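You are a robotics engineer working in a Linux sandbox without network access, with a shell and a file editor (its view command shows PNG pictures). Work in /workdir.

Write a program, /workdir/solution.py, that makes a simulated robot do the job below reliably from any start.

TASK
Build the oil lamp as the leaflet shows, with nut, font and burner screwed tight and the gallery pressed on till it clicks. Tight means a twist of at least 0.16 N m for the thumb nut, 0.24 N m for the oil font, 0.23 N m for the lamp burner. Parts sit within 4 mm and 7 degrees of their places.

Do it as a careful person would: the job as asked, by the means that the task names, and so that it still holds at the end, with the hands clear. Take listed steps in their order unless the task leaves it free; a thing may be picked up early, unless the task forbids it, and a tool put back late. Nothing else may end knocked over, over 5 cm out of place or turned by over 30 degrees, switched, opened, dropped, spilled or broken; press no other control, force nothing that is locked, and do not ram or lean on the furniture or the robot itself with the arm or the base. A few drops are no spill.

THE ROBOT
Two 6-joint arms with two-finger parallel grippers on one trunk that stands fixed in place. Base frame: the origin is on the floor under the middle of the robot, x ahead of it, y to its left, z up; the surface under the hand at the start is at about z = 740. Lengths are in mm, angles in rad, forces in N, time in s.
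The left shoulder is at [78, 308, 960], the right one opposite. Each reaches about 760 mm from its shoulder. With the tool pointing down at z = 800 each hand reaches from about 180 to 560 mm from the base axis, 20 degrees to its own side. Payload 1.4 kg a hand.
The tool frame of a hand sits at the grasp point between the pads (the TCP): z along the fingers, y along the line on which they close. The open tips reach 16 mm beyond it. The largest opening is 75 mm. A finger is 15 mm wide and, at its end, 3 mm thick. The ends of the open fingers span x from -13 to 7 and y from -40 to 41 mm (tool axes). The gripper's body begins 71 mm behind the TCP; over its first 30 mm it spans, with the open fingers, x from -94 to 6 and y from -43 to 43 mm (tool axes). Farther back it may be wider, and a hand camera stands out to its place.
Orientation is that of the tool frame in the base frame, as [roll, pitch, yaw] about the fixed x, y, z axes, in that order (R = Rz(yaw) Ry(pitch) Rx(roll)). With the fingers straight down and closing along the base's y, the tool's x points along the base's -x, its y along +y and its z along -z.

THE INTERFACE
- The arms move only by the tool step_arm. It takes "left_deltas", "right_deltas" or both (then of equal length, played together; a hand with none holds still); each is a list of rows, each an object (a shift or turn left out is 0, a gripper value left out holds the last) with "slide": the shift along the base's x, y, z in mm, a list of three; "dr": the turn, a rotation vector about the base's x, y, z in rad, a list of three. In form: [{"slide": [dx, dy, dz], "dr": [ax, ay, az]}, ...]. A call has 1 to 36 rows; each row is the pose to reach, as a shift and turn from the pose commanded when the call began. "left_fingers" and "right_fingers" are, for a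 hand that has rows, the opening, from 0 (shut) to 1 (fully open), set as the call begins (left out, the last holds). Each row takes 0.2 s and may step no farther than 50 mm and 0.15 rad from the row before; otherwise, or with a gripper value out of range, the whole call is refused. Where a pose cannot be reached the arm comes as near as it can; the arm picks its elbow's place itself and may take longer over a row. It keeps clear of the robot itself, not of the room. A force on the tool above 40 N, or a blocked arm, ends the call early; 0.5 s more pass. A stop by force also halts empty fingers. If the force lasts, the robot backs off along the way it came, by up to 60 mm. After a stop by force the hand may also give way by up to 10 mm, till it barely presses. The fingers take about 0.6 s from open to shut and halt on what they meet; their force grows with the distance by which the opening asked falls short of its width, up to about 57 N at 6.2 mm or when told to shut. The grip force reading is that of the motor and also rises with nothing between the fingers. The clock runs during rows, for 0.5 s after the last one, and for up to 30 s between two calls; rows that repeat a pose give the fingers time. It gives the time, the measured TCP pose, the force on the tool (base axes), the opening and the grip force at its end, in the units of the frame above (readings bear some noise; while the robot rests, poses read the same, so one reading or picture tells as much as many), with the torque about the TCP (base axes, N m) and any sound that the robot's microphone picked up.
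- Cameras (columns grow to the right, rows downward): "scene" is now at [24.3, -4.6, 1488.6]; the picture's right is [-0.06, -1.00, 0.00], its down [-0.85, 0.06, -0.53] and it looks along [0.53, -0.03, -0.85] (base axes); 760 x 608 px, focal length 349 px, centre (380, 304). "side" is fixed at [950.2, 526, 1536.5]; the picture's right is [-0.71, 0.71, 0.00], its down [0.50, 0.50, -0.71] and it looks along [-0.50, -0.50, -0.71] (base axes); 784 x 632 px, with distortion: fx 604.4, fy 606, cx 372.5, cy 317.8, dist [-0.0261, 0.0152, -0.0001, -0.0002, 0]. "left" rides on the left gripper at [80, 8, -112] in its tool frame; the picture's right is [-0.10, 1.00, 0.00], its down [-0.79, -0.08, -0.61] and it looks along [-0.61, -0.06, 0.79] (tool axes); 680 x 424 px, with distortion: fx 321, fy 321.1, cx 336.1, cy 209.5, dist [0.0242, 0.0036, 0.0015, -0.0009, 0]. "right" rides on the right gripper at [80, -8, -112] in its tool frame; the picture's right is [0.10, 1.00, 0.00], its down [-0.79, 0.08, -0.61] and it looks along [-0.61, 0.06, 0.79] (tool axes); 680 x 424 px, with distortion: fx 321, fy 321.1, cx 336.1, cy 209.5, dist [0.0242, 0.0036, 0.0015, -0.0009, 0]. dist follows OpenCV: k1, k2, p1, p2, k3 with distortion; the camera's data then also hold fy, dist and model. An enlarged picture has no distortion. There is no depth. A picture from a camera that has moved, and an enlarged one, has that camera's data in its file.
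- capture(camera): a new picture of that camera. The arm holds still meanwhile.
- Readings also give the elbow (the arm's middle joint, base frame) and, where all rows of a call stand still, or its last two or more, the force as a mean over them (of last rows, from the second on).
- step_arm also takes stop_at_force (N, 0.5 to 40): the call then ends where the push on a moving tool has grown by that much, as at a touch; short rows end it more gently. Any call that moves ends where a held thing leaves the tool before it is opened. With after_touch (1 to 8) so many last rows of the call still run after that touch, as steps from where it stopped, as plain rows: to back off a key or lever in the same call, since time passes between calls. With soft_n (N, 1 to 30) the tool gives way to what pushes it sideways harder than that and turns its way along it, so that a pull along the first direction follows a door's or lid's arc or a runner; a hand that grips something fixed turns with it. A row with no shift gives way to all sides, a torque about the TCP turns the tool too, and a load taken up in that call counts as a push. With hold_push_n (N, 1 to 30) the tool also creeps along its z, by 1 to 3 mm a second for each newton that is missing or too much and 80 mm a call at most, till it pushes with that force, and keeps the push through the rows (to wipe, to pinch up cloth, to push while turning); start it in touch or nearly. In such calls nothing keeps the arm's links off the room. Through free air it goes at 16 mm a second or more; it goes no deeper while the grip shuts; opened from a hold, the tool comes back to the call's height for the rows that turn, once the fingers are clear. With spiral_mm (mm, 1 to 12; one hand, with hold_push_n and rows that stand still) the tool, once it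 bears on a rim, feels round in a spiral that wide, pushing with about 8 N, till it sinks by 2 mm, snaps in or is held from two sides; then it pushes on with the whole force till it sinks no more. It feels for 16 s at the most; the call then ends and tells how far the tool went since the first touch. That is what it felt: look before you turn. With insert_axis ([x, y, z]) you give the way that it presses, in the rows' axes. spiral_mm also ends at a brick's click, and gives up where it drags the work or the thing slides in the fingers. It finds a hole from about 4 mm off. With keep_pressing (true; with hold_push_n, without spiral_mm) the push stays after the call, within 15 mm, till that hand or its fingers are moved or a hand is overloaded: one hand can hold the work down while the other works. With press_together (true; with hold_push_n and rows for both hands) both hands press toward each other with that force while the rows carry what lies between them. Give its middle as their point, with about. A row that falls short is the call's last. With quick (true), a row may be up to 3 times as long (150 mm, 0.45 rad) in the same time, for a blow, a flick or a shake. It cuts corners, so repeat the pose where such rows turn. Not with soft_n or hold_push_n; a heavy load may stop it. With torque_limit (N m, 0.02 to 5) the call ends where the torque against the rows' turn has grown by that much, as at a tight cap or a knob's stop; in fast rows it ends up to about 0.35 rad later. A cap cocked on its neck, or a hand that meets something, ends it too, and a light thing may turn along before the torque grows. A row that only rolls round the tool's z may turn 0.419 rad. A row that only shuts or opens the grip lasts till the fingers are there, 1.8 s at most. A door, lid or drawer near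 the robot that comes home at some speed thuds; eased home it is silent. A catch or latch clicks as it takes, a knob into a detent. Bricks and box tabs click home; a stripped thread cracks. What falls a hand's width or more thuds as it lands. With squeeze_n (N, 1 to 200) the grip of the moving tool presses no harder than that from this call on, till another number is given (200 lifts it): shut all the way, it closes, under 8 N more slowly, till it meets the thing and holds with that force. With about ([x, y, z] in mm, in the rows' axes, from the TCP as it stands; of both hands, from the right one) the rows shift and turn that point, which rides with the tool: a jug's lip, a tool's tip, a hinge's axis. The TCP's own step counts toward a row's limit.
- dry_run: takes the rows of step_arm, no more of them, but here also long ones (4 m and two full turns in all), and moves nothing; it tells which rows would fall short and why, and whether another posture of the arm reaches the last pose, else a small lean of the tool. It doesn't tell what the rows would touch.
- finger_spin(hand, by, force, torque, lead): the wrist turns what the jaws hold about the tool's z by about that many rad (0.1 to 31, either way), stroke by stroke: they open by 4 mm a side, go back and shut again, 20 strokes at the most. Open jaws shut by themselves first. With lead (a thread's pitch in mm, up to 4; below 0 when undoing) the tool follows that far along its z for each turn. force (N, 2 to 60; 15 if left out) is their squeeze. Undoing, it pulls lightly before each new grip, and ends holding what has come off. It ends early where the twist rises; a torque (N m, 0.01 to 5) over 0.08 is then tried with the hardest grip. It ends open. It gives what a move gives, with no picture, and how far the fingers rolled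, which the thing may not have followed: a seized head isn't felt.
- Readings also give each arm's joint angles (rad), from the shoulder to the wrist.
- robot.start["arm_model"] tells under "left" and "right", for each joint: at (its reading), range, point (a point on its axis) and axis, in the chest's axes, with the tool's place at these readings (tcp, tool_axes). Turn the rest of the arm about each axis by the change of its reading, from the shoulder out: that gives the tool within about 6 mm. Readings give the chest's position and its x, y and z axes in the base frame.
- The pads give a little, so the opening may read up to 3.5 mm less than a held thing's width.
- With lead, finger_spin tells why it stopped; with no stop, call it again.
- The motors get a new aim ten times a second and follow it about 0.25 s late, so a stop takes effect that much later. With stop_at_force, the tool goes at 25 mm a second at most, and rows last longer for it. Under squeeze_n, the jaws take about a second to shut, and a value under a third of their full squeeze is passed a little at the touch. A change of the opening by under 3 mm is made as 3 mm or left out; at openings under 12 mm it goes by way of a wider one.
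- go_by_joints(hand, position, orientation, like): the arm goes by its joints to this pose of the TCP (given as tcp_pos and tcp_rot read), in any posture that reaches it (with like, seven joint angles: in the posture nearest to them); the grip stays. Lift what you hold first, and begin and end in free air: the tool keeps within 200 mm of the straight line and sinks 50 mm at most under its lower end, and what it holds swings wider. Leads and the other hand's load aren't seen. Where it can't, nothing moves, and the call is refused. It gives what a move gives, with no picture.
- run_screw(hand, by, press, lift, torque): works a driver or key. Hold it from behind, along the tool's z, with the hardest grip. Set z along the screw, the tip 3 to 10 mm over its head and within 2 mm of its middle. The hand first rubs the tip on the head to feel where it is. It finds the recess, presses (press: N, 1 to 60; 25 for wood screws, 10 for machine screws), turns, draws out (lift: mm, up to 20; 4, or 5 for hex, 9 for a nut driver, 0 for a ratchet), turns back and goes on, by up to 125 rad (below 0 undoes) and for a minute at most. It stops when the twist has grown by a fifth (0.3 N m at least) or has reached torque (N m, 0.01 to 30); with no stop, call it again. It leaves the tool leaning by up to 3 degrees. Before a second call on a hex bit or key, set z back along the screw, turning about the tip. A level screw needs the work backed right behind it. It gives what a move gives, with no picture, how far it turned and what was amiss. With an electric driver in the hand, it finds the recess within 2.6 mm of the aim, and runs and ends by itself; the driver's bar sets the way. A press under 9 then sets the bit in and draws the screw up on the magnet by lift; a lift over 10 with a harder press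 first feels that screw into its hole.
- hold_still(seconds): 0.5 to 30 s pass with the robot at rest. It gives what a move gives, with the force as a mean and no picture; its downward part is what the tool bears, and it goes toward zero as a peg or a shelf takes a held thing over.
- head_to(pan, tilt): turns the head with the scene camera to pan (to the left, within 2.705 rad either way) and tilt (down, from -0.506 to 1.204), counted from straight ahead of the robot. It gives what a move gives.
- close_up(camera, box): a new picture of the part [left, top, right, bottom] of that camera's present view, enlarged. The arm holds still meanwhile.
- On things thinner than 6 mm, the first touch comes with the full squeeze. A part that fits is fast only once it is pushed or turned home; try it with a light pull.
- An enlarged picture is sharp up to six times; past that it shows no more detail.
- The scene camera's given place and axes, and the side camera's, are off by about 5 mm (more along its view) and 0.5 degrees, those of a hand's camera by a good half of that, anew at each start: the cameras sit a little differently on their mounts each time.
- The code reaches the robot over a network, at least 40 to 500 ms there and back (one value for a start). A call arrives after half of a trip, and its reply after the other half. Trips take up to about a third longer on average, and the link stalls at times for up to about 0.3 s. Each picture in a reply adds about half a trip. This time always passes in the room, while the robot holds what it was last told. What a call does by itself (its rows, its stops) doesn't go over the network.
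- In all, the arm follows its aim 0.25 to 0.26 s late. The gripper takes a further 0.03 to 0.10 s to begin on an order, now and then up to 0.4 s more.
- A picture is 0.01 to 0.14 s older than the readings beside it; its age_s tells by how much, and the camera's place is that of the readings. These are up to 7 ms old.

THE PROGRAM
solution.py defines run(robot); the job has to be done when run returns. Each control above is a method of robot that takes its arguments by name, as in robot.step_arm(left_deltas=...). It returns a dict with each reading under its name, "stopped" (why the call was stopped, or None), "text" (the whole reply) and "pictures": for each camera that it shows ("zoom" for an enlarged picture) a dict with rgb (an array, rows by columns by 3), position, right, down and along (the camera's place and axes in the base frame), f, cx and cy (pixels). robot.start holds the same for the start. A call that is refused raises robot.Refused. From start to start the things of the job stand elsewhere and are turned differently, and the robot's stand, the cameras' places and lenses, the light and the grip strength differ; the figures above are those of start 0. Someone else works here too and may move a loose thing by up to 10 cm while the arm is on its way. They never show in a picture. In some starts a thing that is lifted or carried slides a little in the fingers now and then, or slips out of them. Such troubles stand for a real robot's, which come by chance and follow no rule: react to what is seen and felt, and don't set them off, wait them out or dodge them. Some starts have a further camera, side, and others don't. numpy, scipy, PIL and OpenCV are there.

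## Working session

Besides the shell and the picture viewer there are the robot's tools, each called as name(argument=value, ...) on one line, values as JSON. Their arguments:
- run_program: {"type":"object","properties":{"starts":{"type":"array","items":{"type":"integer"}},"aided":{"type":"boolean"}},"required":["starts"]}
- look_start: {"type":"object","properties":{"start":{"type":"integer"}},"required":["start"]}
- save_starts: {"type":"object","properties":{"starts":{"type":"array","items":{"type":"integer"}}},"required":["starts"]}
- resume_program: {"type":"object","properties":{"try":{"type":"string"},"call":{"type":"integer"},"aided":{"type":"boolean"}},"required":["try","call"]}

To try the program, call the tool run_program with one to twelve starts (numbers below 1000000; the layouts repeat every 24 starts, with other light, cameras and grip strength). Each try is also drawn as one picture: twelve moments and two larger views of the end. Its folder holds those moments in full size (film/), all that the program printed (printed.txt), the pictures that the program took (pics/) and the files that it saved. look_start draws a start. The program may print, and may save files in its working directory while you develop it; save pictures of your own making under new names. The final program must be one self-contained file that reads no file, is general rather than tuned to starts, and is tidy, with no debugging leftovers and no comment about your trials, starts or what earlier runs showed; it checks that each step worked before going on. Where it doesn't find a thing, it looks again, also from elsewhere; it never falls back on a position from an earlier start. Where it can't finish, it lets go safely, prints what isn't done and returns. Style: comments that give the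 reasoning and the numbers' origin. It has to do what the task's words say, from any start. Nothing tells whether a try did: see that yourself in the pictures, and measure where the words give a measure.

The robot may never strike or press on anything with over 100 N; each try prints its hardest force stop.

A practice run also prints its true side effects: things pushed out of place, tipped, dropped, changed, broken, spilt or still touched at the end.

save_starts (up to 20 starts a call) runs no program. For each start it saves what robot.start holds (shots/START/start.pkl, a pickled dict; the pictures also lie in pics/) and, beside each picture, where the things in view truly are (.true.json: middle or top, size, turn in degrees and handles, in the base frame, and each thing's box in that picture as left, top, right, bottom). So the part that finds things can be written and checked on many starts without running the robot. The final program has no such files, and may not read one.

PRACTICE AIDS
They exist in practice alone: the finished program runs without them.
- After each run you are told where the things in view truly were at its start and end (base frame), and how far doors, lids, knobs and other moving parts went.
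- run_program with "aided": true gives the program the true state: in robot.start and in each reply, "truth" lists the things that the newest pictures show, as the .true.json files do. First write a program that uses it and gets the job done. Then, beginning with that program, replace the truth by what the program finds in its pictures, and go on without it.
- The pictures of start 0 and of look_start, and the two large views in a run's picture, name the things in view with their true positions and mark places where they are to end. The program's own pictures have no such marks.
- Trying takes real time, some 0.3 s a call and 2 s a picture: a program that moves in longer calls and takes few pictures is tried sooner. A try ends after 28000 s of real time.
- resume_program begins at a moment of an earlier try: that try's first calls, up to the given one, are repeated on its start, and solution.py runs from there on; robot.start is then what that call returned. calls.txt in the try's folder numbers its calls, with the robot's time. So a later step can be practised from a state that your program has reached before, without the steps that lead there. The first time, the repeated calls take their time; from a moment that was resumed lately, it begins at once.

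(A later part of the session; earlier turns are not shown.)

```bash
cd /workdir; cat src/5_finder.py dev/h.py dev/e23.py; cat solution.py
```

```text
# ---------------------------------------------------------------------------- looking for things

def tints(view):
    """Log red / green, log blue / green and log brightness of each pixel."""
    L = np.log(cv2.GaussianBlur(view.rgb, (0, 0), 1).astype(np.float32) + 8)
    return np.dstack([L[..., 0] - L[..., 1], L[..., 2] - L[..., 1], L.mean(2)])


def colour_masks(tint):
    """From tints taken against the table's, which rids them of light and colour cast. The bounds
    enclose what the materials measured under many lights. Steel and glass show the table's blue."""
    red, blue, bright = np.moveaxis(tint, 2, 0)
    return {'blue': np.hypot(red, blue) < 0.14,
            'pale': (np.hypot(red - 0.21, blue + 0.2) < 0.17) & (bright > -0.7),
            'dark': (np.hypot(red - 0.12, blue + 0.1) < 0.22) & (bright < -0.3),
            'brass': (blue < -0.35) & (red > 0) & (red < -0.6 * blue),
            'copper': (blue < -0.15) & (red > np.maximum(0.35, -0.7 * blue)),
            'green': (blue < -0.1) & (red < -0.03),
            'wood': (np.hypot(red - 0.38, blue + 0.5) < 0.17) & (bright > -0.4)}


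class Table:
    """The rectangle of the blue table top, as the head sees it."""

    def __init__(self, view):
        xs, ys = np.arange(100, 1200, 5.0), np.arange(-900, 1000, 5.0)
        xy = grid(xs, ys)
        X = apply(inv(view.stated), np.c_[xy, np.full(len(xy), TABLE)])
        tint = view.sample(tints(view), X)
        ahead = (np.abs(xy - [500, 0]) < [150, 350]).all(1)
        tint -= np.median(tint[ahead], 0)
        # Halfway between the table's blue and grey, which lies 0.4 lower on this scale.
        blue = (view.inside(X) & (tint[:, 1] - tint[:, 0] > -0.2)).reshape(len(xs), -1).astype(np.uint8)
        labels = cv2.connectedComponents(cv2.morphologyEx(blue, cv2.MORPH_OPEN, np.ones((5, 5))))[1].ravel()
        top = xy[labels == np.bincount(labels[ahead & (labels > 0)]).argmax()]
        middle, sides, angle = cv2.minAreaRect(top.astype(np.float32))
        quarters = round(angle / 90)
        self.T = pose(rz((angle - 90 * quarters) * DEG), [*middle, TABLE])
        self.half = np.roll(sides, quarters) / 2

    def margin(self, xy):
        """How far points lie within the edges."""
        return (self.half - np.abs((xy - self.T[:2, 3]) @ self.T[:2, :2])).min(-1)

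    def points(self, step, margin=0.0):
        """A grid over the part of it that an arm can reach."""
        xy = grid(*[np.linspace(margin - h, h - margin, int(2 * (h - margin) / step) + 2) for h in self.half])
        xy = xy @ self.T[:2, :2].T + self.T[:2, 3]
        return xy[np.minimum(distance('left', xy), distance('right', xy)) < 800]


def best_shift(view, eye, pieces, T, axes, reaches, maps=None, others=()):
    """Slides a thing from T along two axes of the room, to where it lies best on edges."""
    outline = Outline(view, pieces, inv(eye) @ T, others, most=50)
    if len(outline) < FEWEST_POINTS:
        return 0, T
    step = 2.5 * outline.X[:, 2].mean() / view.f[0]         # the width of a ridge in the edge maps
    shifts = grid(*[np.linspace(-r, r, 2 * int(r / step) + 1) for r in reaches]) @ axes
    score = outline.scan(shifts @ eye[:3, :3], maps)
    return score.max(), shift(shifts[score.argmax()]) @ T


def turns_of(part, fallen):
    """The ways in which a part may be turned: upright, or also in each way that it can lie.
    Steps are such that no point of it moves more than about 6 mm."""
    step = 6 / part.reach
    if part is PARTS['leaflet']:        # it faces the robot
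        return [rz(a) for a in np.arange(-0.5, 0.5, step)]
    turns = [rz(a) for a in np.arange(0, part.period, step)] if part.period and not part.trim else [rz(0)]
    if fallen:
        for tilt in sorted({part.resting_tilt(k * DEG) for k in range(0, 91 if part.reversible else 181, 2)} - {0}):
            round_about = np.pi if part.reversible else 2 * np.pi
            turns += [rz(a) @ ry(tilt) for a in np.arange(0, round_about, step / max(np.sin(tilt), 1e-3))]
    return turns


class Search:
    """Looks in one picture for things whose places are not known."""

    def __init__(self, world, table, view):
        self.world, self.table, self.view = world, table, view
        self.eye = world.eye(view)
        self.back = inv(self.eye)

    @cached_property
    def colours(self):
        xy = self.table.points(15, 30)
        X = apply(self.back, np.c_[xy, np.full(len(xy), TABLE)])
        X = X[self.view.inside(X)]
        X = X[unhidden(X, self.screens())]
        tint = tints(self.view)
        return colour_masks(tint - (np.median(self.view.sample(tint, X), 0) if len(X) else 0))

    def screens(self):
        return [piece for pieces in self.world.screens(self.view).values() for piece in pieces]

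    def unexplained(self):
        """The pixels that show neither a known thing nor a hand."""
        mask = np.ones(self.view.size[::-1], np.uint8)
        for name in set(self.world.local) - {'chimney'}:
            X = apply(self.back @ self.world.pose(name), PARTS[name].skin[:, :3])
            X = X[self.view.inside(X, -20)]
            for uv, depth in zip(np.round(self.view.project(X)).astype(int).tolist(), X[:, 2]):
                cv2.circle(mask, uv, round(0.7 * PARTS[name].spacing * self.view.f[0] / depth), 0, -1)
        return mask

    def painted(self, part):
        return np.any([self.colours[colour] for colour in part.colours], 0)

    def candidates(self, name, fallen, cells, size, free):
        """The likeliest poses of a part within some square cells of the table."""
        part, view = PARTS[name], self.view
        paint = self.painted(part) * free
        maps = view.edge_maps * (cv2.dilate(paint, np.ones((7, 7))) * free)
        floors = [(xy, TABLE) for xy in cells]
        if fallen and 'base' in self.world.local:
            plate = self.world.pose('base')[:2, 3]
            floors += [(xy, TABLE + 20) for xy in cells if norm(xy - plate) < 70 + size / 2]
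        turns, found = turns_of(part, fallen), []
        for xy, floor in floors:
            box = grid(*[[-size / 2 - part.reach, size / 2 + part.reach]] * 2) + xy
            box = np.vstack([np.c_[box, np.full(4, floor + z)] for z in (0, part.height)])
            uv = view.project(apply(self.back, box)).clip(0, view.size).astype(int)
            scale = view.f[0] / norm(self.eye[:3, 3] - [*xy, floor])
            if paint[uv[:, 1].min():uv[:, 1].max(), uv[:, 0].min():uv[:, 0].max()].sum() > 0.2 * (part.radius * scale) ** 2:
                found += [(*best_shift(view, self.eye, part.body, part.lying(R, xy, floor), EYE[:2, :3],
                                       [0.55 * size] * 2, maps), self, floor) for R in turns]
        return found

    def polish(self, name, T, floor):
        """Fits a part that lies on a floor to the edges near it."""
        part, screens = PARTS[name], self.screens()
        free = [2, 3, 4] if abs(T[2, 2]) > 0.999 or not part.seat else [0, 1, 2, 3, 4]
        for tolerance in TOLERANCES:
            outline = Outline(self.view, part.body, self.back @ T, screens)
            if len(outline) < FEWEST_POINTS:
                break
            _, information, pull = outline.match(tolerance)
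            centre = apply(T, part.mass_centre)
            B = np.linalg.solve(twists(T[:3, 3], self.eye[:3, :3]), twists(centre))[:, free]
            x = np.zeros(6)
            x[free] = np.linalg.solve(B.T @ information @ B + np.diag([100, 100, 100, 0.04, 0.04])[np.ix_(free, free)],
                                      B.T @ pull)
            T = part.lying(rot(x[:3]) @ T[:3, :3], centre[:2] + x[3:5], floor)
        return T

    def turn_trim(self, name, T):
        """Turns a part about its axis till its spokes or its knob lie on edges."""
        part = PARTS[name]

        def fit(angle):
            seen = self.back @ T @ pose(rz(angle))
            outline = Outline(self.view, part.trim, seen, placed(part.body, seen))
            return outline.scan(np.zeros((1, 3)))[0] * min(len(outline), 25) if len(outline) else 0

        return T @ pose(rz(max(np.arange(0, part.period, 3 * DEG), key=fit))) if part.trim else T

    def quality(self, name, T):
        """From 0 to 1: the share of the outline that lies on edges, cut down if little of the
        part shows or if it has the wrong colour."""
        part, screens, seen = PARTS[name], self.screens(), self.back @ T
        outline = Outline(self.view, part.body, seen, screens)
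        X, normal = apply(seen, part.skin[:, :3]), part.skin[:, 3:] @ seen[:3, :3].T
        X = (X + 0.2 * normal)[(unit(X) * normal).sum(1) < -0.3]
        X = X[unhidden(X, placed(part.pieces, seen))]
        shown = self.view.inside(X) & unhidden(X, screens)
        if len(outline) < FEWEST_POINTS or not shown.any():
            return 0
        painted = self.view.sample(self.painted(part), X[shown]).mean()
        return outline.match(1.3)[0] * min(1, painted / 0.7) * min(1, shown.mean() / 0.6)


def find(world, table, views, names, fallen=False, near=None, least=0.5):
    """Looks for things on the table, all over it or within 150 mm of a point, and enters those
    that it finds in the world. Gives their qualities."""
    searches = [Search(world, table, view) for view in views]
    # Within a cell this size, a thing is seen from nearly the same side.
    size = 0.13 * (searches[0].eye[2, 3] - TABLE)
    cells = table.points(size, size / 2)
    if near is not None:
        cells = cells[norm(cells - near[:2]) < 150 + size / 2]
    X = np.c_[cells, np.full(len(cells), TABLE + 20)]
    off_centre = np.array([np.abs(s.view.project(apply(s.back, X)) / s.view.size - 0.5).max(1) for s in searches])
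    shares = [cells[(off_centre.argmin(0) == k) & (off_centre[k] < 0.5)] for k in range(len(searches))]
    masks = [search.unexplained() for search in searches]
    shortlist = []
    for name in names:
        rough = [candidate for search, share, mask in zip(searches, shares, masks) if len(share)
                 for candidate in search.candidates(name, fallen, share, size, mask)]
        kept = []
        for score, T, search, floor in sorted(rough, key=lambda candidate: -candidate[0]):
            distinct = all(norm(T[:3, 3] - U[:3, 3]) > 10 or T[:3, 2] @ U[:3, 2] < 0.9 for U in kept)
            if score > 0.15 and distinct and len(kept) < (10 if fallen else 3):
                kept.append(T)
                T = search.polish(name, T, floor)
                shortlist.append((search.quality(name, T), name, T, search))
    # A small outline can fit a detail of a large thing, so large things have the first claim.
    shortlist.sort(key=lambda entry: -entry[0] * PARTS[entry[1]].reach ** 0.3)
    found = {}
    for quality, name, T, search in shortlist:
        if name not in found and quality > least and search.quality(name, T) > least:
            found[name] = quality
            on_table = abs(T[2, 2]) > 0.999
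            world.put(name, search.turn_trim(name, T), turn=0.1, tilt=0 if on_table else 0.15)
            spread = np.diag([25.0 ** 2, 25.0 ** 2, 0.2 ** 2 if on_table else 3.0 ** 2])
            axes = world.pose(name)[:3, :3]
            world.P[world.slot[name], world.slot[name]][3:, 3:] = axes.T @ spread @ axes
            if not world.observe(search.view, [name], rough=False):
                world.forget(name)
                del found[name]
    return found


"""offline helpers for the new code (lamp.py)"""
import os; os.environ['OPENBLAS_NUM_THREADS']='1'
import sys,json,glob,pickle,time; sys.path.insert(0,'/workdir')
from lamp import *
from PIL import Image
np.set_printoptions(precision=2,suppress=True,linewidth=170); cv2.setNumThreads(1)
NAME={'lamp base':'base','foot dome':'dome','black ring':'black ring','lamp stem':'stem','brass ring':'brass ring','glass bead':'bead','brass cup':'cup','shade holder':'holder','round wick':'wick','flame spreader':'spreader','glass chimney':'chimney','lamp shade':'shade','shade crown':'crown','thumb nut':'nut','oil font':'font','lamp burner':'burner'}
def loadpic(f):
    p=json.load(open(f[:-4]+'.json')); p['rgb']=np.array(Image.open(f).convert('RGB')); return p
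def save(name,ims,cols,w=None,h=None):
    w=w or max(i.shape[1] for i in ims); h=h or max(i.shape[0] for i in ims); o=Image.new('RGB',(w*cols,h*((len(ims)+cols-1)//cols)))
    for k,i in enumerate(ims):
        s=min(w/i.shape[1],h/i.shape[0]); o.paste(Image.fromarray(i).resize((int(i.shape[1]*s),int(i.shape[0]*s)),Image.LANCZOS),((k%cols)*w,(k//cols)*h))
    o.save('/workdir/pics/'+name+'.png')
def layout(st):
    t=[]
    for f in glob.glob(f'/workdir/shots/{st%24}/pics/*.true.json'): x=json.load(open(f)); t+=x if isinstance(x,list) else x['things']
    return {NAME[x['name']]:pose(rz(x['yaw']*DEG),[*x['centre'][:2],740]) for x in t}
def overlay(W,v,names=None,label=None):
    im=v.rgb.copy()
    for n,(o,J) in W.outlines(v,list(W.local) if names is None else names,300).items():
        for u in o.uv: cv2.circle(im,tuple(np.round(u*16).astype(int).tolist()),9,(255,0,0),-1,cv2.LINE_AA,4)
    if label: cv2.putText(im,label,(4,16),0,0.6,(255,255,0),2)
    return im
MOUNT={'left':pose(rot([-0.4965,-0.5475,1.602]),[80.05,7.7,-111.1]),'right':pose(rot([-0.5338,-0.4842,1.4154]),[80.1,-7.7,-111.0])}
def survey(st):
    fs=sorted(glob.glob(f'/workdir/runs/024_start{st}/pics/0[01]*.png')); fs=[f for f in fs if '000_' not in f and ('scene' in f or 'zoom' in f)]
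    W=World(MOUNT)
    for h in SIDE: W.move_arm(h,np.array([0.9*SIDE[h],-0.1,1.8,1.3,0,0])); W.width[h]=75
    return W,[View('scene',loadpic(f)) for f in fs]
from h import *
ims=[]
for st in map(int,sys.argv[1:]):
    W,V=survey(st); t0=time.process_time(); tb=Table(V[0])
    f=find(W,tb,V[:1],['leaflet'],least=0.3); f|=find(W,tb,V[1:],[n for n in PARTS if n!='leaflet'],least=0.2); L=layout(st)
    print(st,f'{time.process_time()-t0:.0f}s',tb.T[:2,3]-tb.half,tb.T[:2,3]+tb.half,round(yaw_of(tb.T)/DEG,1),'missing',[n for n in PARTS if n not in f],'low',{n:round(float(q),2) for n,q in f.items() if q<0.75},'WRONG',{n:(W.pose(n)[:2,3]-L[n][:2,3]) for n in f if n in L and norm(W.pose(n)[:2,3]-L[n][:2,3])>22},
      'yaw',[round(((yaw_of(W.pose(n))-yaw_of(L[n])+PARTS[n].period/2)%PARTS[n].period-PARTS[n].period/2)/DEG) for n in ('base','holder','burner') if n in f])
    ims.append(overlay(W,V[0])[130:450,60:660])
save('a',ims,3)
import os; os.environ['OPENBLAS_NUM_THREADS']='1'
import sys; sys.path.insert(0,'/workdir/dev')
from job import *
def run(robot):
    G=Rig(robot); W=G.W
    try:
        for h in SIDE: G.park(h,False)
        G.call('head_to',pan=0.,tilt=1.0)
        G.pic('scene',tag='whole'); p=G.views[-1]['pic']; G.lens['scene'].update({k:v for k,v in p.items() if k!='rgb'})
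        for x in (330,640):
            for y in (-450,-150,150,450): G.pic('scene',[x,y,750],210,tag='tile')
        for n,T in truth({'truth':G.truth.values()}).items(): W.put(n,T,[0,0,0.01*(n=='base'),.3,.3,0])
        for h in SIDE: G.calibrate(h,4); G.park(h,False)
        G.send('left',[G.cmd['left']]*5,fingers=0); print(G.r['left_grasp_force'],G.r['left_grip_width'])
    finally: G.dump()
```

```bash
cd /workdir; cat dev/plan.py dev/act.py
```

```text
from world import *
def between(A,B,t): return pose(rot(t*logr(B[:3,:3]@A[:3,:3].T))@A[:3,:3],A[:3,3]+t*(B[:3,3]-A[:3,3]))
def lean(az,tilt): return rz(az)@ry(np.pi-tilt)
def heading(h,p): return np.arctan2(p[1]-300*SIDE[h],p[0]-60)
def up(dz): return shift(0,0,dz)
def finger_balls():
    out=[]
    for z in (14.2,9,4,-2,-9,-17,-26,-36,-47,-58):
        r=np.interp(z,[-62,-18,16],[25,11,3.5])/2; back=np.interp(z,[-50,-40,-30,-18,0,16],[-90,-60,-45,-30,-15,-5])
        out+=[(x,r,z,r) for x in np.linspace(back+r,7-r,int((7-back)/max(5,1.7*r))+1)]
    return np.array(out)
FINGER_BALLS=finger_balls()
BODY_BALLS=np.array([(x,y,-84,15) for x in np.linspace(-81,-7,6) for y in np.linspace(-30,30,5)]+[(-44,0,z,34) for z in(-115,-140,-166)]+[(x,0,-105-0.17*x,11) for x in range(0,80,15)])
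def hand_balls(h,width):
    f=FINGER_BALLS+[0,width/2,0,0]
    return np.vstack([f,f*[1,-1,1,1],BODY_BALLS,np.r_[MOUNT[h][:3,3]+[7,0,-10],20]])
def arm_balls(h,q):
    P=fk(h,q,True)[1]
    return np.array([np.r_[P[i]+t*(P[i+1]-P[i]),40] for i,ts in((1,(0,.25,.5,.75)),(2,(0,.2,.4,.6,.8)),(3,(0,.5))) for t in ts])
def slices(outline):
    p=np.array([v[:2] for v in outline],float); p=(p+np.linspace(0,1,60)[:,None,None]*(np.roll(p,-1,0)-p)).reshape(-1,2)
    z=np.linspace(p[:,1].min(),p[:,1].max(),int(np.ptp(p[:,1]))+1); r=[p[(p[:,1]>a+1e-6)&(p[:,1]<b-1e-6),0].max(initial=0) for a,b in zip(z,z[1:])]
    out=[]; i=0
    for j in range(1,len(r)+1):
        if j==len(r) or np.ptp(r[i:j+1])>3.5: out.append((0,0,(z[i]+z[j])/2,max(r[i:j]),(z[j]-z[i])/2)); i=j
    return out
SOLID={n:np.array(slices(o[0])) for n,o in O.items()}
SOLID['holder']=np.array(slices(O['holder'][0])+[(58*np.cos(a),58*np.sin(a),20.5,6,5.5) for a in np.arange(40)*np.pi/20])
SOLID['holder']=np.vstack([SOLID['holder'],[(r*np.cos(a),r*np.sin(a),6+max(0,r-39)*0.64,2.5,2.5) for a in np.pi/4+np.arange(4)*np.pi/2 for r in range(23,54,4)]])
SOLID['burner']=np.vstack([SOLID['burner'],[(22,0,8,2,2),(26,0,8,2,2),(31,0,8,2,5.2),(31,3.5,8,2,4),(31,-3.5,8,2,4)]])
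SOLID['base']=np.array([(x,y,10,23,10) for x in(-49,-16,16,49) for y in(-49,-16,16,49)]+[(0,0,94,4,74)])
def drums(name,T):
    """upright cylinders (x,y,z,radius,half height) that enclose a thing at T"""
    d=SOLID[name]; c=abs(T[2,2]); s=np.sqrt(max(0,1-c*c))
    return np.c_[apply(T,d[:,:3]),d[:,3]+d[:,4]*s,d[:,4]*c+d[:,3]*s]
def load_balls(name,T):
    out=[]
    for x,y,z,r,hh in SOLID[name]:
        k=min(r,5); a=np.arange(n:=int(2*np.pi*(r-k)/14)+1)*2*np.pi/n
        out+=[np.c_[x+(r-k)*np.cos(a),y+(r-k)*np.sin(a),np.full(n,zz),np.full(n,k)] for zz in (np.linspace(z-hh+k,z+hh-k,int(hh/5)+1) if hh>k else [z])]
    b=np.vstack(out); return np.c_[apply(T,b[:,:3]),b[:,3]]
def moved_balls(T,b): return np.c_[apply(T,b[:,:3]),b[:,3]]
def gap(balls,D,table=True):
    lo,hi=(balls[:,:3]-balls[:,3:]).min(0)-30,(balls[:,:3]+balls[:,3:]).max(0)+30; best=lo[2]+30-TABLE if table else 30.
    e=D[:,[3,3,4]]; D=D[((D[:,:3]+e>lo)&(D[:,:3]-e<hi)).all(1)]
    if not len(D): return min(best,30.)
    dr=np.hypot(balls[:,:1]-D[:,0],balls[:,1:2]-D[:,1])-D[:,3]; dz=np.abs(balls[:,2:3]-D[:,2])-D[:,4]
    d=np.hypot(np.maximum(dr,0),np.maximum(dz,0))+np.minimum(np.maximum(dr,dz),0)-balls[:,3:]
    return min(best,d.min(),30.)
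# grip height on the part, half width there, place in the fingers (tool z), squeeze
GRIP={'dome':(7.5,28,10.5,20),'black':(7.5,17,10.5,15),'stem':(13,20,7,15),'ring':(7.5,14,10.5,15),'bead':(12,18.7,8,15),'cup':(10,25,10,15),'nut':(7.5,14,10.5,30),
 'font':(62,13.5,8,30),'holder':(8,21.2,10.5,200),'burner':(10,19.7,9,200),'wick':(16,9.1,9,8),'gallery':(14,24.2,8,200),'spreader':(25,9.1,9,10),'chimney':(90,15.9,0,200),'shade':(69,29.1,9,200),'crown':(13.5,29.8,9,200),'base':(135,4,0,200)}
SEAT={'dome':20,'black':40,'stem':54,'ring':92,'bead':104,'cup':128,'nut':143,'font':156,'holder':206,'burner':218,'wick':234,'gallery':234,'spreader':245,'chimney':241,'shade':223.7,'crown':292.7}
ORDER=list(SEAT)
def grasp(name,T,az,tilt):
    z,r,deep,_=GRIP[name]; R=lean(az,tilt); return pose(R,apply(T,np.array([0,0,z]))-R@[1,0,deep])
def meets_trunk(balls):
    x,y,z,r=balls.T; y=np.abs(y); r=r+29; r[-1]-=4
    shelf=np.linalg.norm(np.maximum([x-150,y-430,z-830],0),axis=0); pedestal=np.hypot(np.maximum(np.hypot(x-60,y-300)-55,0),np.maximum(z-1010,0))
    return (np.minimum(np.minimum(shelf,pedestal),np.hypot(x,y)-40)<r).any()
class Space:
    """what one arm has to keep clear of"""
    def __init__(s,W,h,skip=(),extra=()):
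        s.W,s.h=W,h; other=[o for o in SIDE if o!=h][0]; D=[drums(n,W.frame(n)[0]) for n in W.things if n not in skip and W.things[n].parent!=h]+list(extra)
        b=np.vstack([moved_balls(W.tool(other)[0],hand_balls(other,W.width[other])[::4]),moved_balls(W.tool(other)[0],BODY_BALLS[::2]),arm_balls(other,W.q[other])])
        s.D=np.vstack(D+[np.c_[b[:,:3],b[:,3]+15,b[:,3]+15]]); s.base=W.base(h); s.err=W.joint_error(h,W.q[h])[0]
    def room_q(s,q,balls,table=True):
        if meets_trunk(moved_balls(fk(s.h,q),balls)): return -99
        q=q+s.err; return min(gap(moved_balls(s.base@fk(s.h,q),balls),s.D,table),gap(moved_balls(s.base,arm_balls(s.h,q)),s.D))
    def joints(s,T):
        q=ik(s.h,inv(s.base)@T); return None if q is None else q-s.err
    def room(s,Ts,balls,margin=0.05):
        qs=[s.joints(T) for T in Ts]
        if not all(ok(q,margin) for q in qs): return -99
        low=np.inf
        for q in qs:
            low=min(low,s.room_q(q,balls,False),moved_balls(s.base@fk(s.h,q+s.err),balls[-1:])[0,2]-balls[-1,3]-TABLE+3)
            if low<0: break
        return low
    def free(s,a,b,balls,margin,ends):
        n=int(np.abs((b-a)*[650,550,450,280,200,130]).sum()/16)+2
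        for t in sorted(np.linspace(0,1,n),key=lambda t:(t*7.3)%1):
            q=a+t*(b-a); need=min([margin]+[g-1+0.005*margin*np.abs((q-e)*[650,550,450,280,200,130]).sum() for e,g in ends])
            if s.room_q(q,balls)<need: return False
        return True
    def route(s,a,b,balls,margin=18):
        ends=[(q,s.room_q(q,balls)) for q in(a,b)]; seen={}
        def escapes(q):
            T=fk(s.h,q); out=[q]; back=np.array([-np.cos(q[0]),-np.sin(q[0]),0])
            for dz,dr in((40,0),(90,0),(150,0),(60,60),(130,70),(200,90),(0,90),(40,150),(140,170),(260,160),(200,260)):
                for t in(0,.3,.6):
                    v=ik(s.h,pose(rot(np.cross(back,[0,0,-1])*t)@T[:3,:3],T[:3,3]+[0,0,dz]+dr*back))
                    if ok(v): out.append(v); break
            return out
        A,B=escapes(a),escapes(b); length=lambda p,q:np.linalg.norm((p-q)*[500,400,300,200,150,80])+30*(p is not q)
        def edge(p,q):
            k=(id(p),id(q))
            if k not in seen: seen[k]=p is q or s.free(p,q,balls,margin,ends)
            return seen[k]
        for p,q in sorted([(p,q) for p in A for q in B],key=lambda x:length(a,x[0])+length(*x)+length(x[1],b)):
            if edge(a,p) and edge(q,b) and edge(p,q): return [v for v,w in zip((p,q,b),(a,p,q)) if v is not w]
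from plan import *
import pickle,copy,time
class Trouble(Exception): pass
class Rig:
    def __init__(s,robot,checkpoint=None):
        if checkpoint: s.robot=robot; s.views=[]; s.log=[]; s.restore(checkpoint); return
        s.robot=robot; s.W=World(); s.cmd={h:read(robot.start,h) for h in SIDE}; s.views=[]; s.log=[]; s.calls=0; s.lens={c:{k:v for k,v in p.items() if k!='rgb'}|{'size':np.array(p['rgb'].shape[1::-1])} for c,p in robot.start['pictures'].items()}; s.truth={}
        for h in SIDE: MOUNT[h]=inv(s.cmd[h])@View(robot.start['pictures'][h]).T
        s.mount=dict(MOUNT); s.extra=[]; s.lag={h:np.full(6,3e-3) for h in SIDE}; s.bias={h:np.zeros(6) for h in SIDE}
        s.note(robot.start); s.true(robot.start)
    def call(s,what,**kw):
        s.calls+=1; r=getattr(s.robot,what)(**kw); s.true(r)
        if 'left_tcp_pos' in r: s.note(r)
        return r
    def true(s,r):
        for t in r.get('truth',[]): s.truth[NAME.get(t['name'],t['name'])]=t
    def note(s,r):
        s.r={k:v for k,v in r.items() if k!='pictures'}
        for h in SIDE: s.W.moved(h,ik(h,read(r,h))); s.W.width[h]=r[h+'_grip_width']
    def send(s,h,Ts,fingers=None,**kw):
        for i in range(0,len(Ts),36):
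            c=Ts[i:i+36]; C=s.cmd[h]; q0=s.W.q[h]
            a={h+'_deltas':[{'slide':(T[:3,3]-C[:3,3]).tolist(),'dr':logr(T[:3,:3]@C[:3,:3].T).tolist()} for T in c]}
            if fingers is not None: a[h+'_fingers']=float(np.clip(fingers/75,0,1))
            r=s.call('step_arm',**a,**kw); s.cmd[h]=c[-1]
            s.log.append(dict(h=h,n=s.calls,t=r['time_s'],before=q0,cmd=[ik(h,T) for T in [C]+c],q=s.W.q[h],F=r[h+'_force'],M=r[h+'_ft_torque'],w=r[h+'_grip_width'],g=r[h+'_grasp_force'],kw=kw,text=r['text']))
            if r['stopped'] or 'out of reach' in r['text']:
                print('STOP',s.calls,r['stopped'] or [l for l in r['text'].split('\n') if 'out of reach' in l]); s.cmd[h]=read(r,h)
                if 'left the tool' in r['text']: raise Trouble('dropped')
                break
        return s.r
    def sweep(s,h,path,v=44,w=0.135,**kw):
        a=ik(h,s.cmd[h]); rows=[]
        for b in path:
            n=1
            while True:
                t=np.arange(n+1)/n; t=(t+3*t*t-2*t**3)/2; Ts=[fk(h,a+(b-a)*k) for k in t]
                if all(np.linalg.norm(A[:3,3]-B[:3,3])<v and np.trace(A[:3,:3]@B[:3,:3].T)>1+2*np.cos(w) for A,B in zip(Ts,Ts[1:])): break
                n+=1+n//8
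            rows+=Ts[1:]; a=b
        return s.send(h,rows,**kw)
    def held(s,h): return [n for n,t in s.W.things.items() if t.parent==h]
    def balls(s,h,width=None):
        return np.vstack([load_balls(n,s.W.things[n].T) for n in s.held(h)]+[hand_balls(h,max(width or 0,s.W.width[h]))])
    def space(s,h,skip=()): return Space(s.W,h,skip,s.extra)
    def travel(s,h,goal,fingers=None,**kw):
        q=goal if goal.ndim==1 else s.W.reading_for(h,goal)
        S=s.space(h); b=s.balls(h,fingers); path=S.route(s.W.q[h],q,b) or S.route(s.W.q[h],q,b,8)
        if not path: raise Trouble('no way')
        return s.sweep(h,path,fingers=fingers,**kw)
    def aim(s,h,q,now):
        return q+s.bias[h]+s.lag[h]*np.clip((q-now)/0.0008,-1,1)
    def glide(s,h,T,v=15,w=0.08,**kw):
        A=fk(h,s.W.q[h]); goal=s.W.reading_for(h,T,s.W.lag[h]); B=fk(h,goal); x=twist(B,A); n=max(1,int(np.ceil(max(np.linalg.norm(x[3:])/v,np.linalg.norm(x[:3])/w))))
        qs=[ik(h,between(A,B,t)) for t in np.arange(n+1)/n]
        r=s.send(h,[fk(h,s.aim(h,b,a)) for a,b in zip(qs,qs[1:])],**kw); s.log[-1]['goal']=goal; s.goal=T
        return r
    def settle(s,h,T,point=np.zeros(3),tol=0.6,tries=6):
        for k in range(tries):
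            e=apply(T,point)-apply(s.W.tool(h)[0],point)
            if np.linalg.norm(e*[1,1,0.6])<tol: break
            s.glide(h,T); d=s.log[-1]['goal']-s.W.q[h]; s.bias[h]=np.clip(s.bias[h]+(0.5 if np.linalg.norm(e)<4 else 0.2)*d,-0.02,0.02)
        return apply(T,point)-apply(s.W.tool(h)[0],point)
    def cam(s,cam):
        if cam=='scene': p=s.lens[cam]; return nudge(pose(np.array([p['right'],p['down'],p['along']]).T,p['position']),s.W.head)
        return s.W.tool(cam)[0]@MOUNT[cam]@move_by(s.W.arm[cam][30:])
    def pic(s,cam,point=None,radius=None,tag=None):
        if point is None: p=s.call('capture',camera=cam)['pictures'][cam]
        else:
            L=s.lens[cam]; x=apply(inv(s.cam(cam)),np.array(point,float)); size=L['size']
            u=x[:2]/x[2]*L['f']+[L['cx'],L['cy']]; half=size*np.clip(radius*L['f']/x[2]/size[1],1/12,1/2); u=np.clip(u,half,size-half)
            p=s.call('close_up',camera=cam,box=np.r_[u-half,u+half].tolist())['pictures']['zoom']
        v=view_of(s.W,p,cam); s.views.append(dict(cam=cam,n=s.calls,pic=p,W=light(s.W),tag=tag,truth=dict(s.truth))); return v
    def look(s,cam,point=None,radius=None,names=None,tag=None,**kw):
        v=s.pic(cam,point,radius,tag); r=s.W.observe(v,names,**kw); s.views[-1]['after']=light(s.W); s.views[-1]['sup']=r; return r
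    def park(s,h,free=True):
        q=np.array([0.9*SIDE[h],-0.1,1.8,1.3,0,0]); s.travel(h,q) if free else s.sweep(h,[q])
    def dump(s):
        for v in s.views: v['pic']={k:x for k,x in v['pic'].items() if k!='rgb'}
        pickle.dump((s.views,s.log,s.mount),open('views.pkl','wb'))
    def checkpoint(s,name):
        d={k:v for k,v in s.__dict__.items() if k not in('robot','views','log')}; d['W']=light(s.W,float); pickle.dump(d,open(f'cp_{name}.pkl','wb')); print(f'[{name} call {s.calls} t {s.r["time_s"]:.0f}]')
    def restore(s,path):
        s.__dict__.update(pickle.load(open(path,'rb'))); heavy(s.W); MOUNT.update(s.mount)
    def aided_start(s):
        for h in SIDE: s.park(h,False)
        s.pic('scene')
        for n,T in truth({'truth':s.truth.values()}).items(): s.W.put(n,T,[0,0,0.01*(n=='base'),.3,.3,0])
    def calibrate(s,h,count=8):
        rng=np.random.default_rng(2); n=0; P=np.array([s.W.frame(k)[0][:3,3] for k in s.W.things])
        while n<count:
            p=np.array([rng.uniform(280,560),SIDE[h]*rng.uniform(-20,430)+40,rng.uniform(955,1030)])
            T=pose(lean(heading(h,p),rng.uniform(-0.1,0.6))@rx(rng.uniform(-.4,.4))@rz(rng.uniform(-1.9,1.9)),p); q=ik(h,T)
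            if not ok(q,0.08): continue
            x=apply(inv(T@MOUNT[h]),P)
            if ((np.abs(x[:,0])<0.95*x[:,2])&(x[:,1]>-0.6*x[:,2])&(x[:,1]<-0.05*x[:,2])).sum()<3: continue
            q0=ik(h,s.cmd[h])
            if min(fk(h,q0+(q-q0)*t)[2,3] for t in np.linspace(0,1,10))<945: continue
            s.sweep(h,[q]); s.look(h,tag='cal'); n+=1
def light(W,kind=np.float32):
    c=copy.copy(W); c.P=W.P.astype(kind); c.things={n:copy.copy(t) for n,t in W.things.items()}
    for t in c.things.values(): t.pieces=None
    for k in('arm','q','lag','width','at'): setattr(c,k,copy.deepcopy(getattr(W,k)))
    return c
def heavy(W):
    W.P=W.P.astype(float)
    for n,t in W.things.items(): t.pieces=PARTS[n]
    return W
def loadrun(path):
    import glob; from PIL import Image
    V,log,mount=pickle.load(open(path+'/views.pkl','rb')); MOUNT.update(mount); files=[f for f in sorted(glob.glob(path+'/pics/*.png'),key=lambda f:int(f.split('/')[-1].split('_')[0])) if not f.split('/')[-1].startswith('000')]
    files=files[len(files)-len(V):]
    for v,f in zip(V,files): v['file']=f
    return V,log
def openview(v):
    from PIL import Image
    for k in('W','after'):
        if k in v: heavy(v[k])
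    w=View(v['pic']|{'rgb':np.array(Image.open(v['file']).convert('RGB'))}); w.name=v['cam']; return w
```

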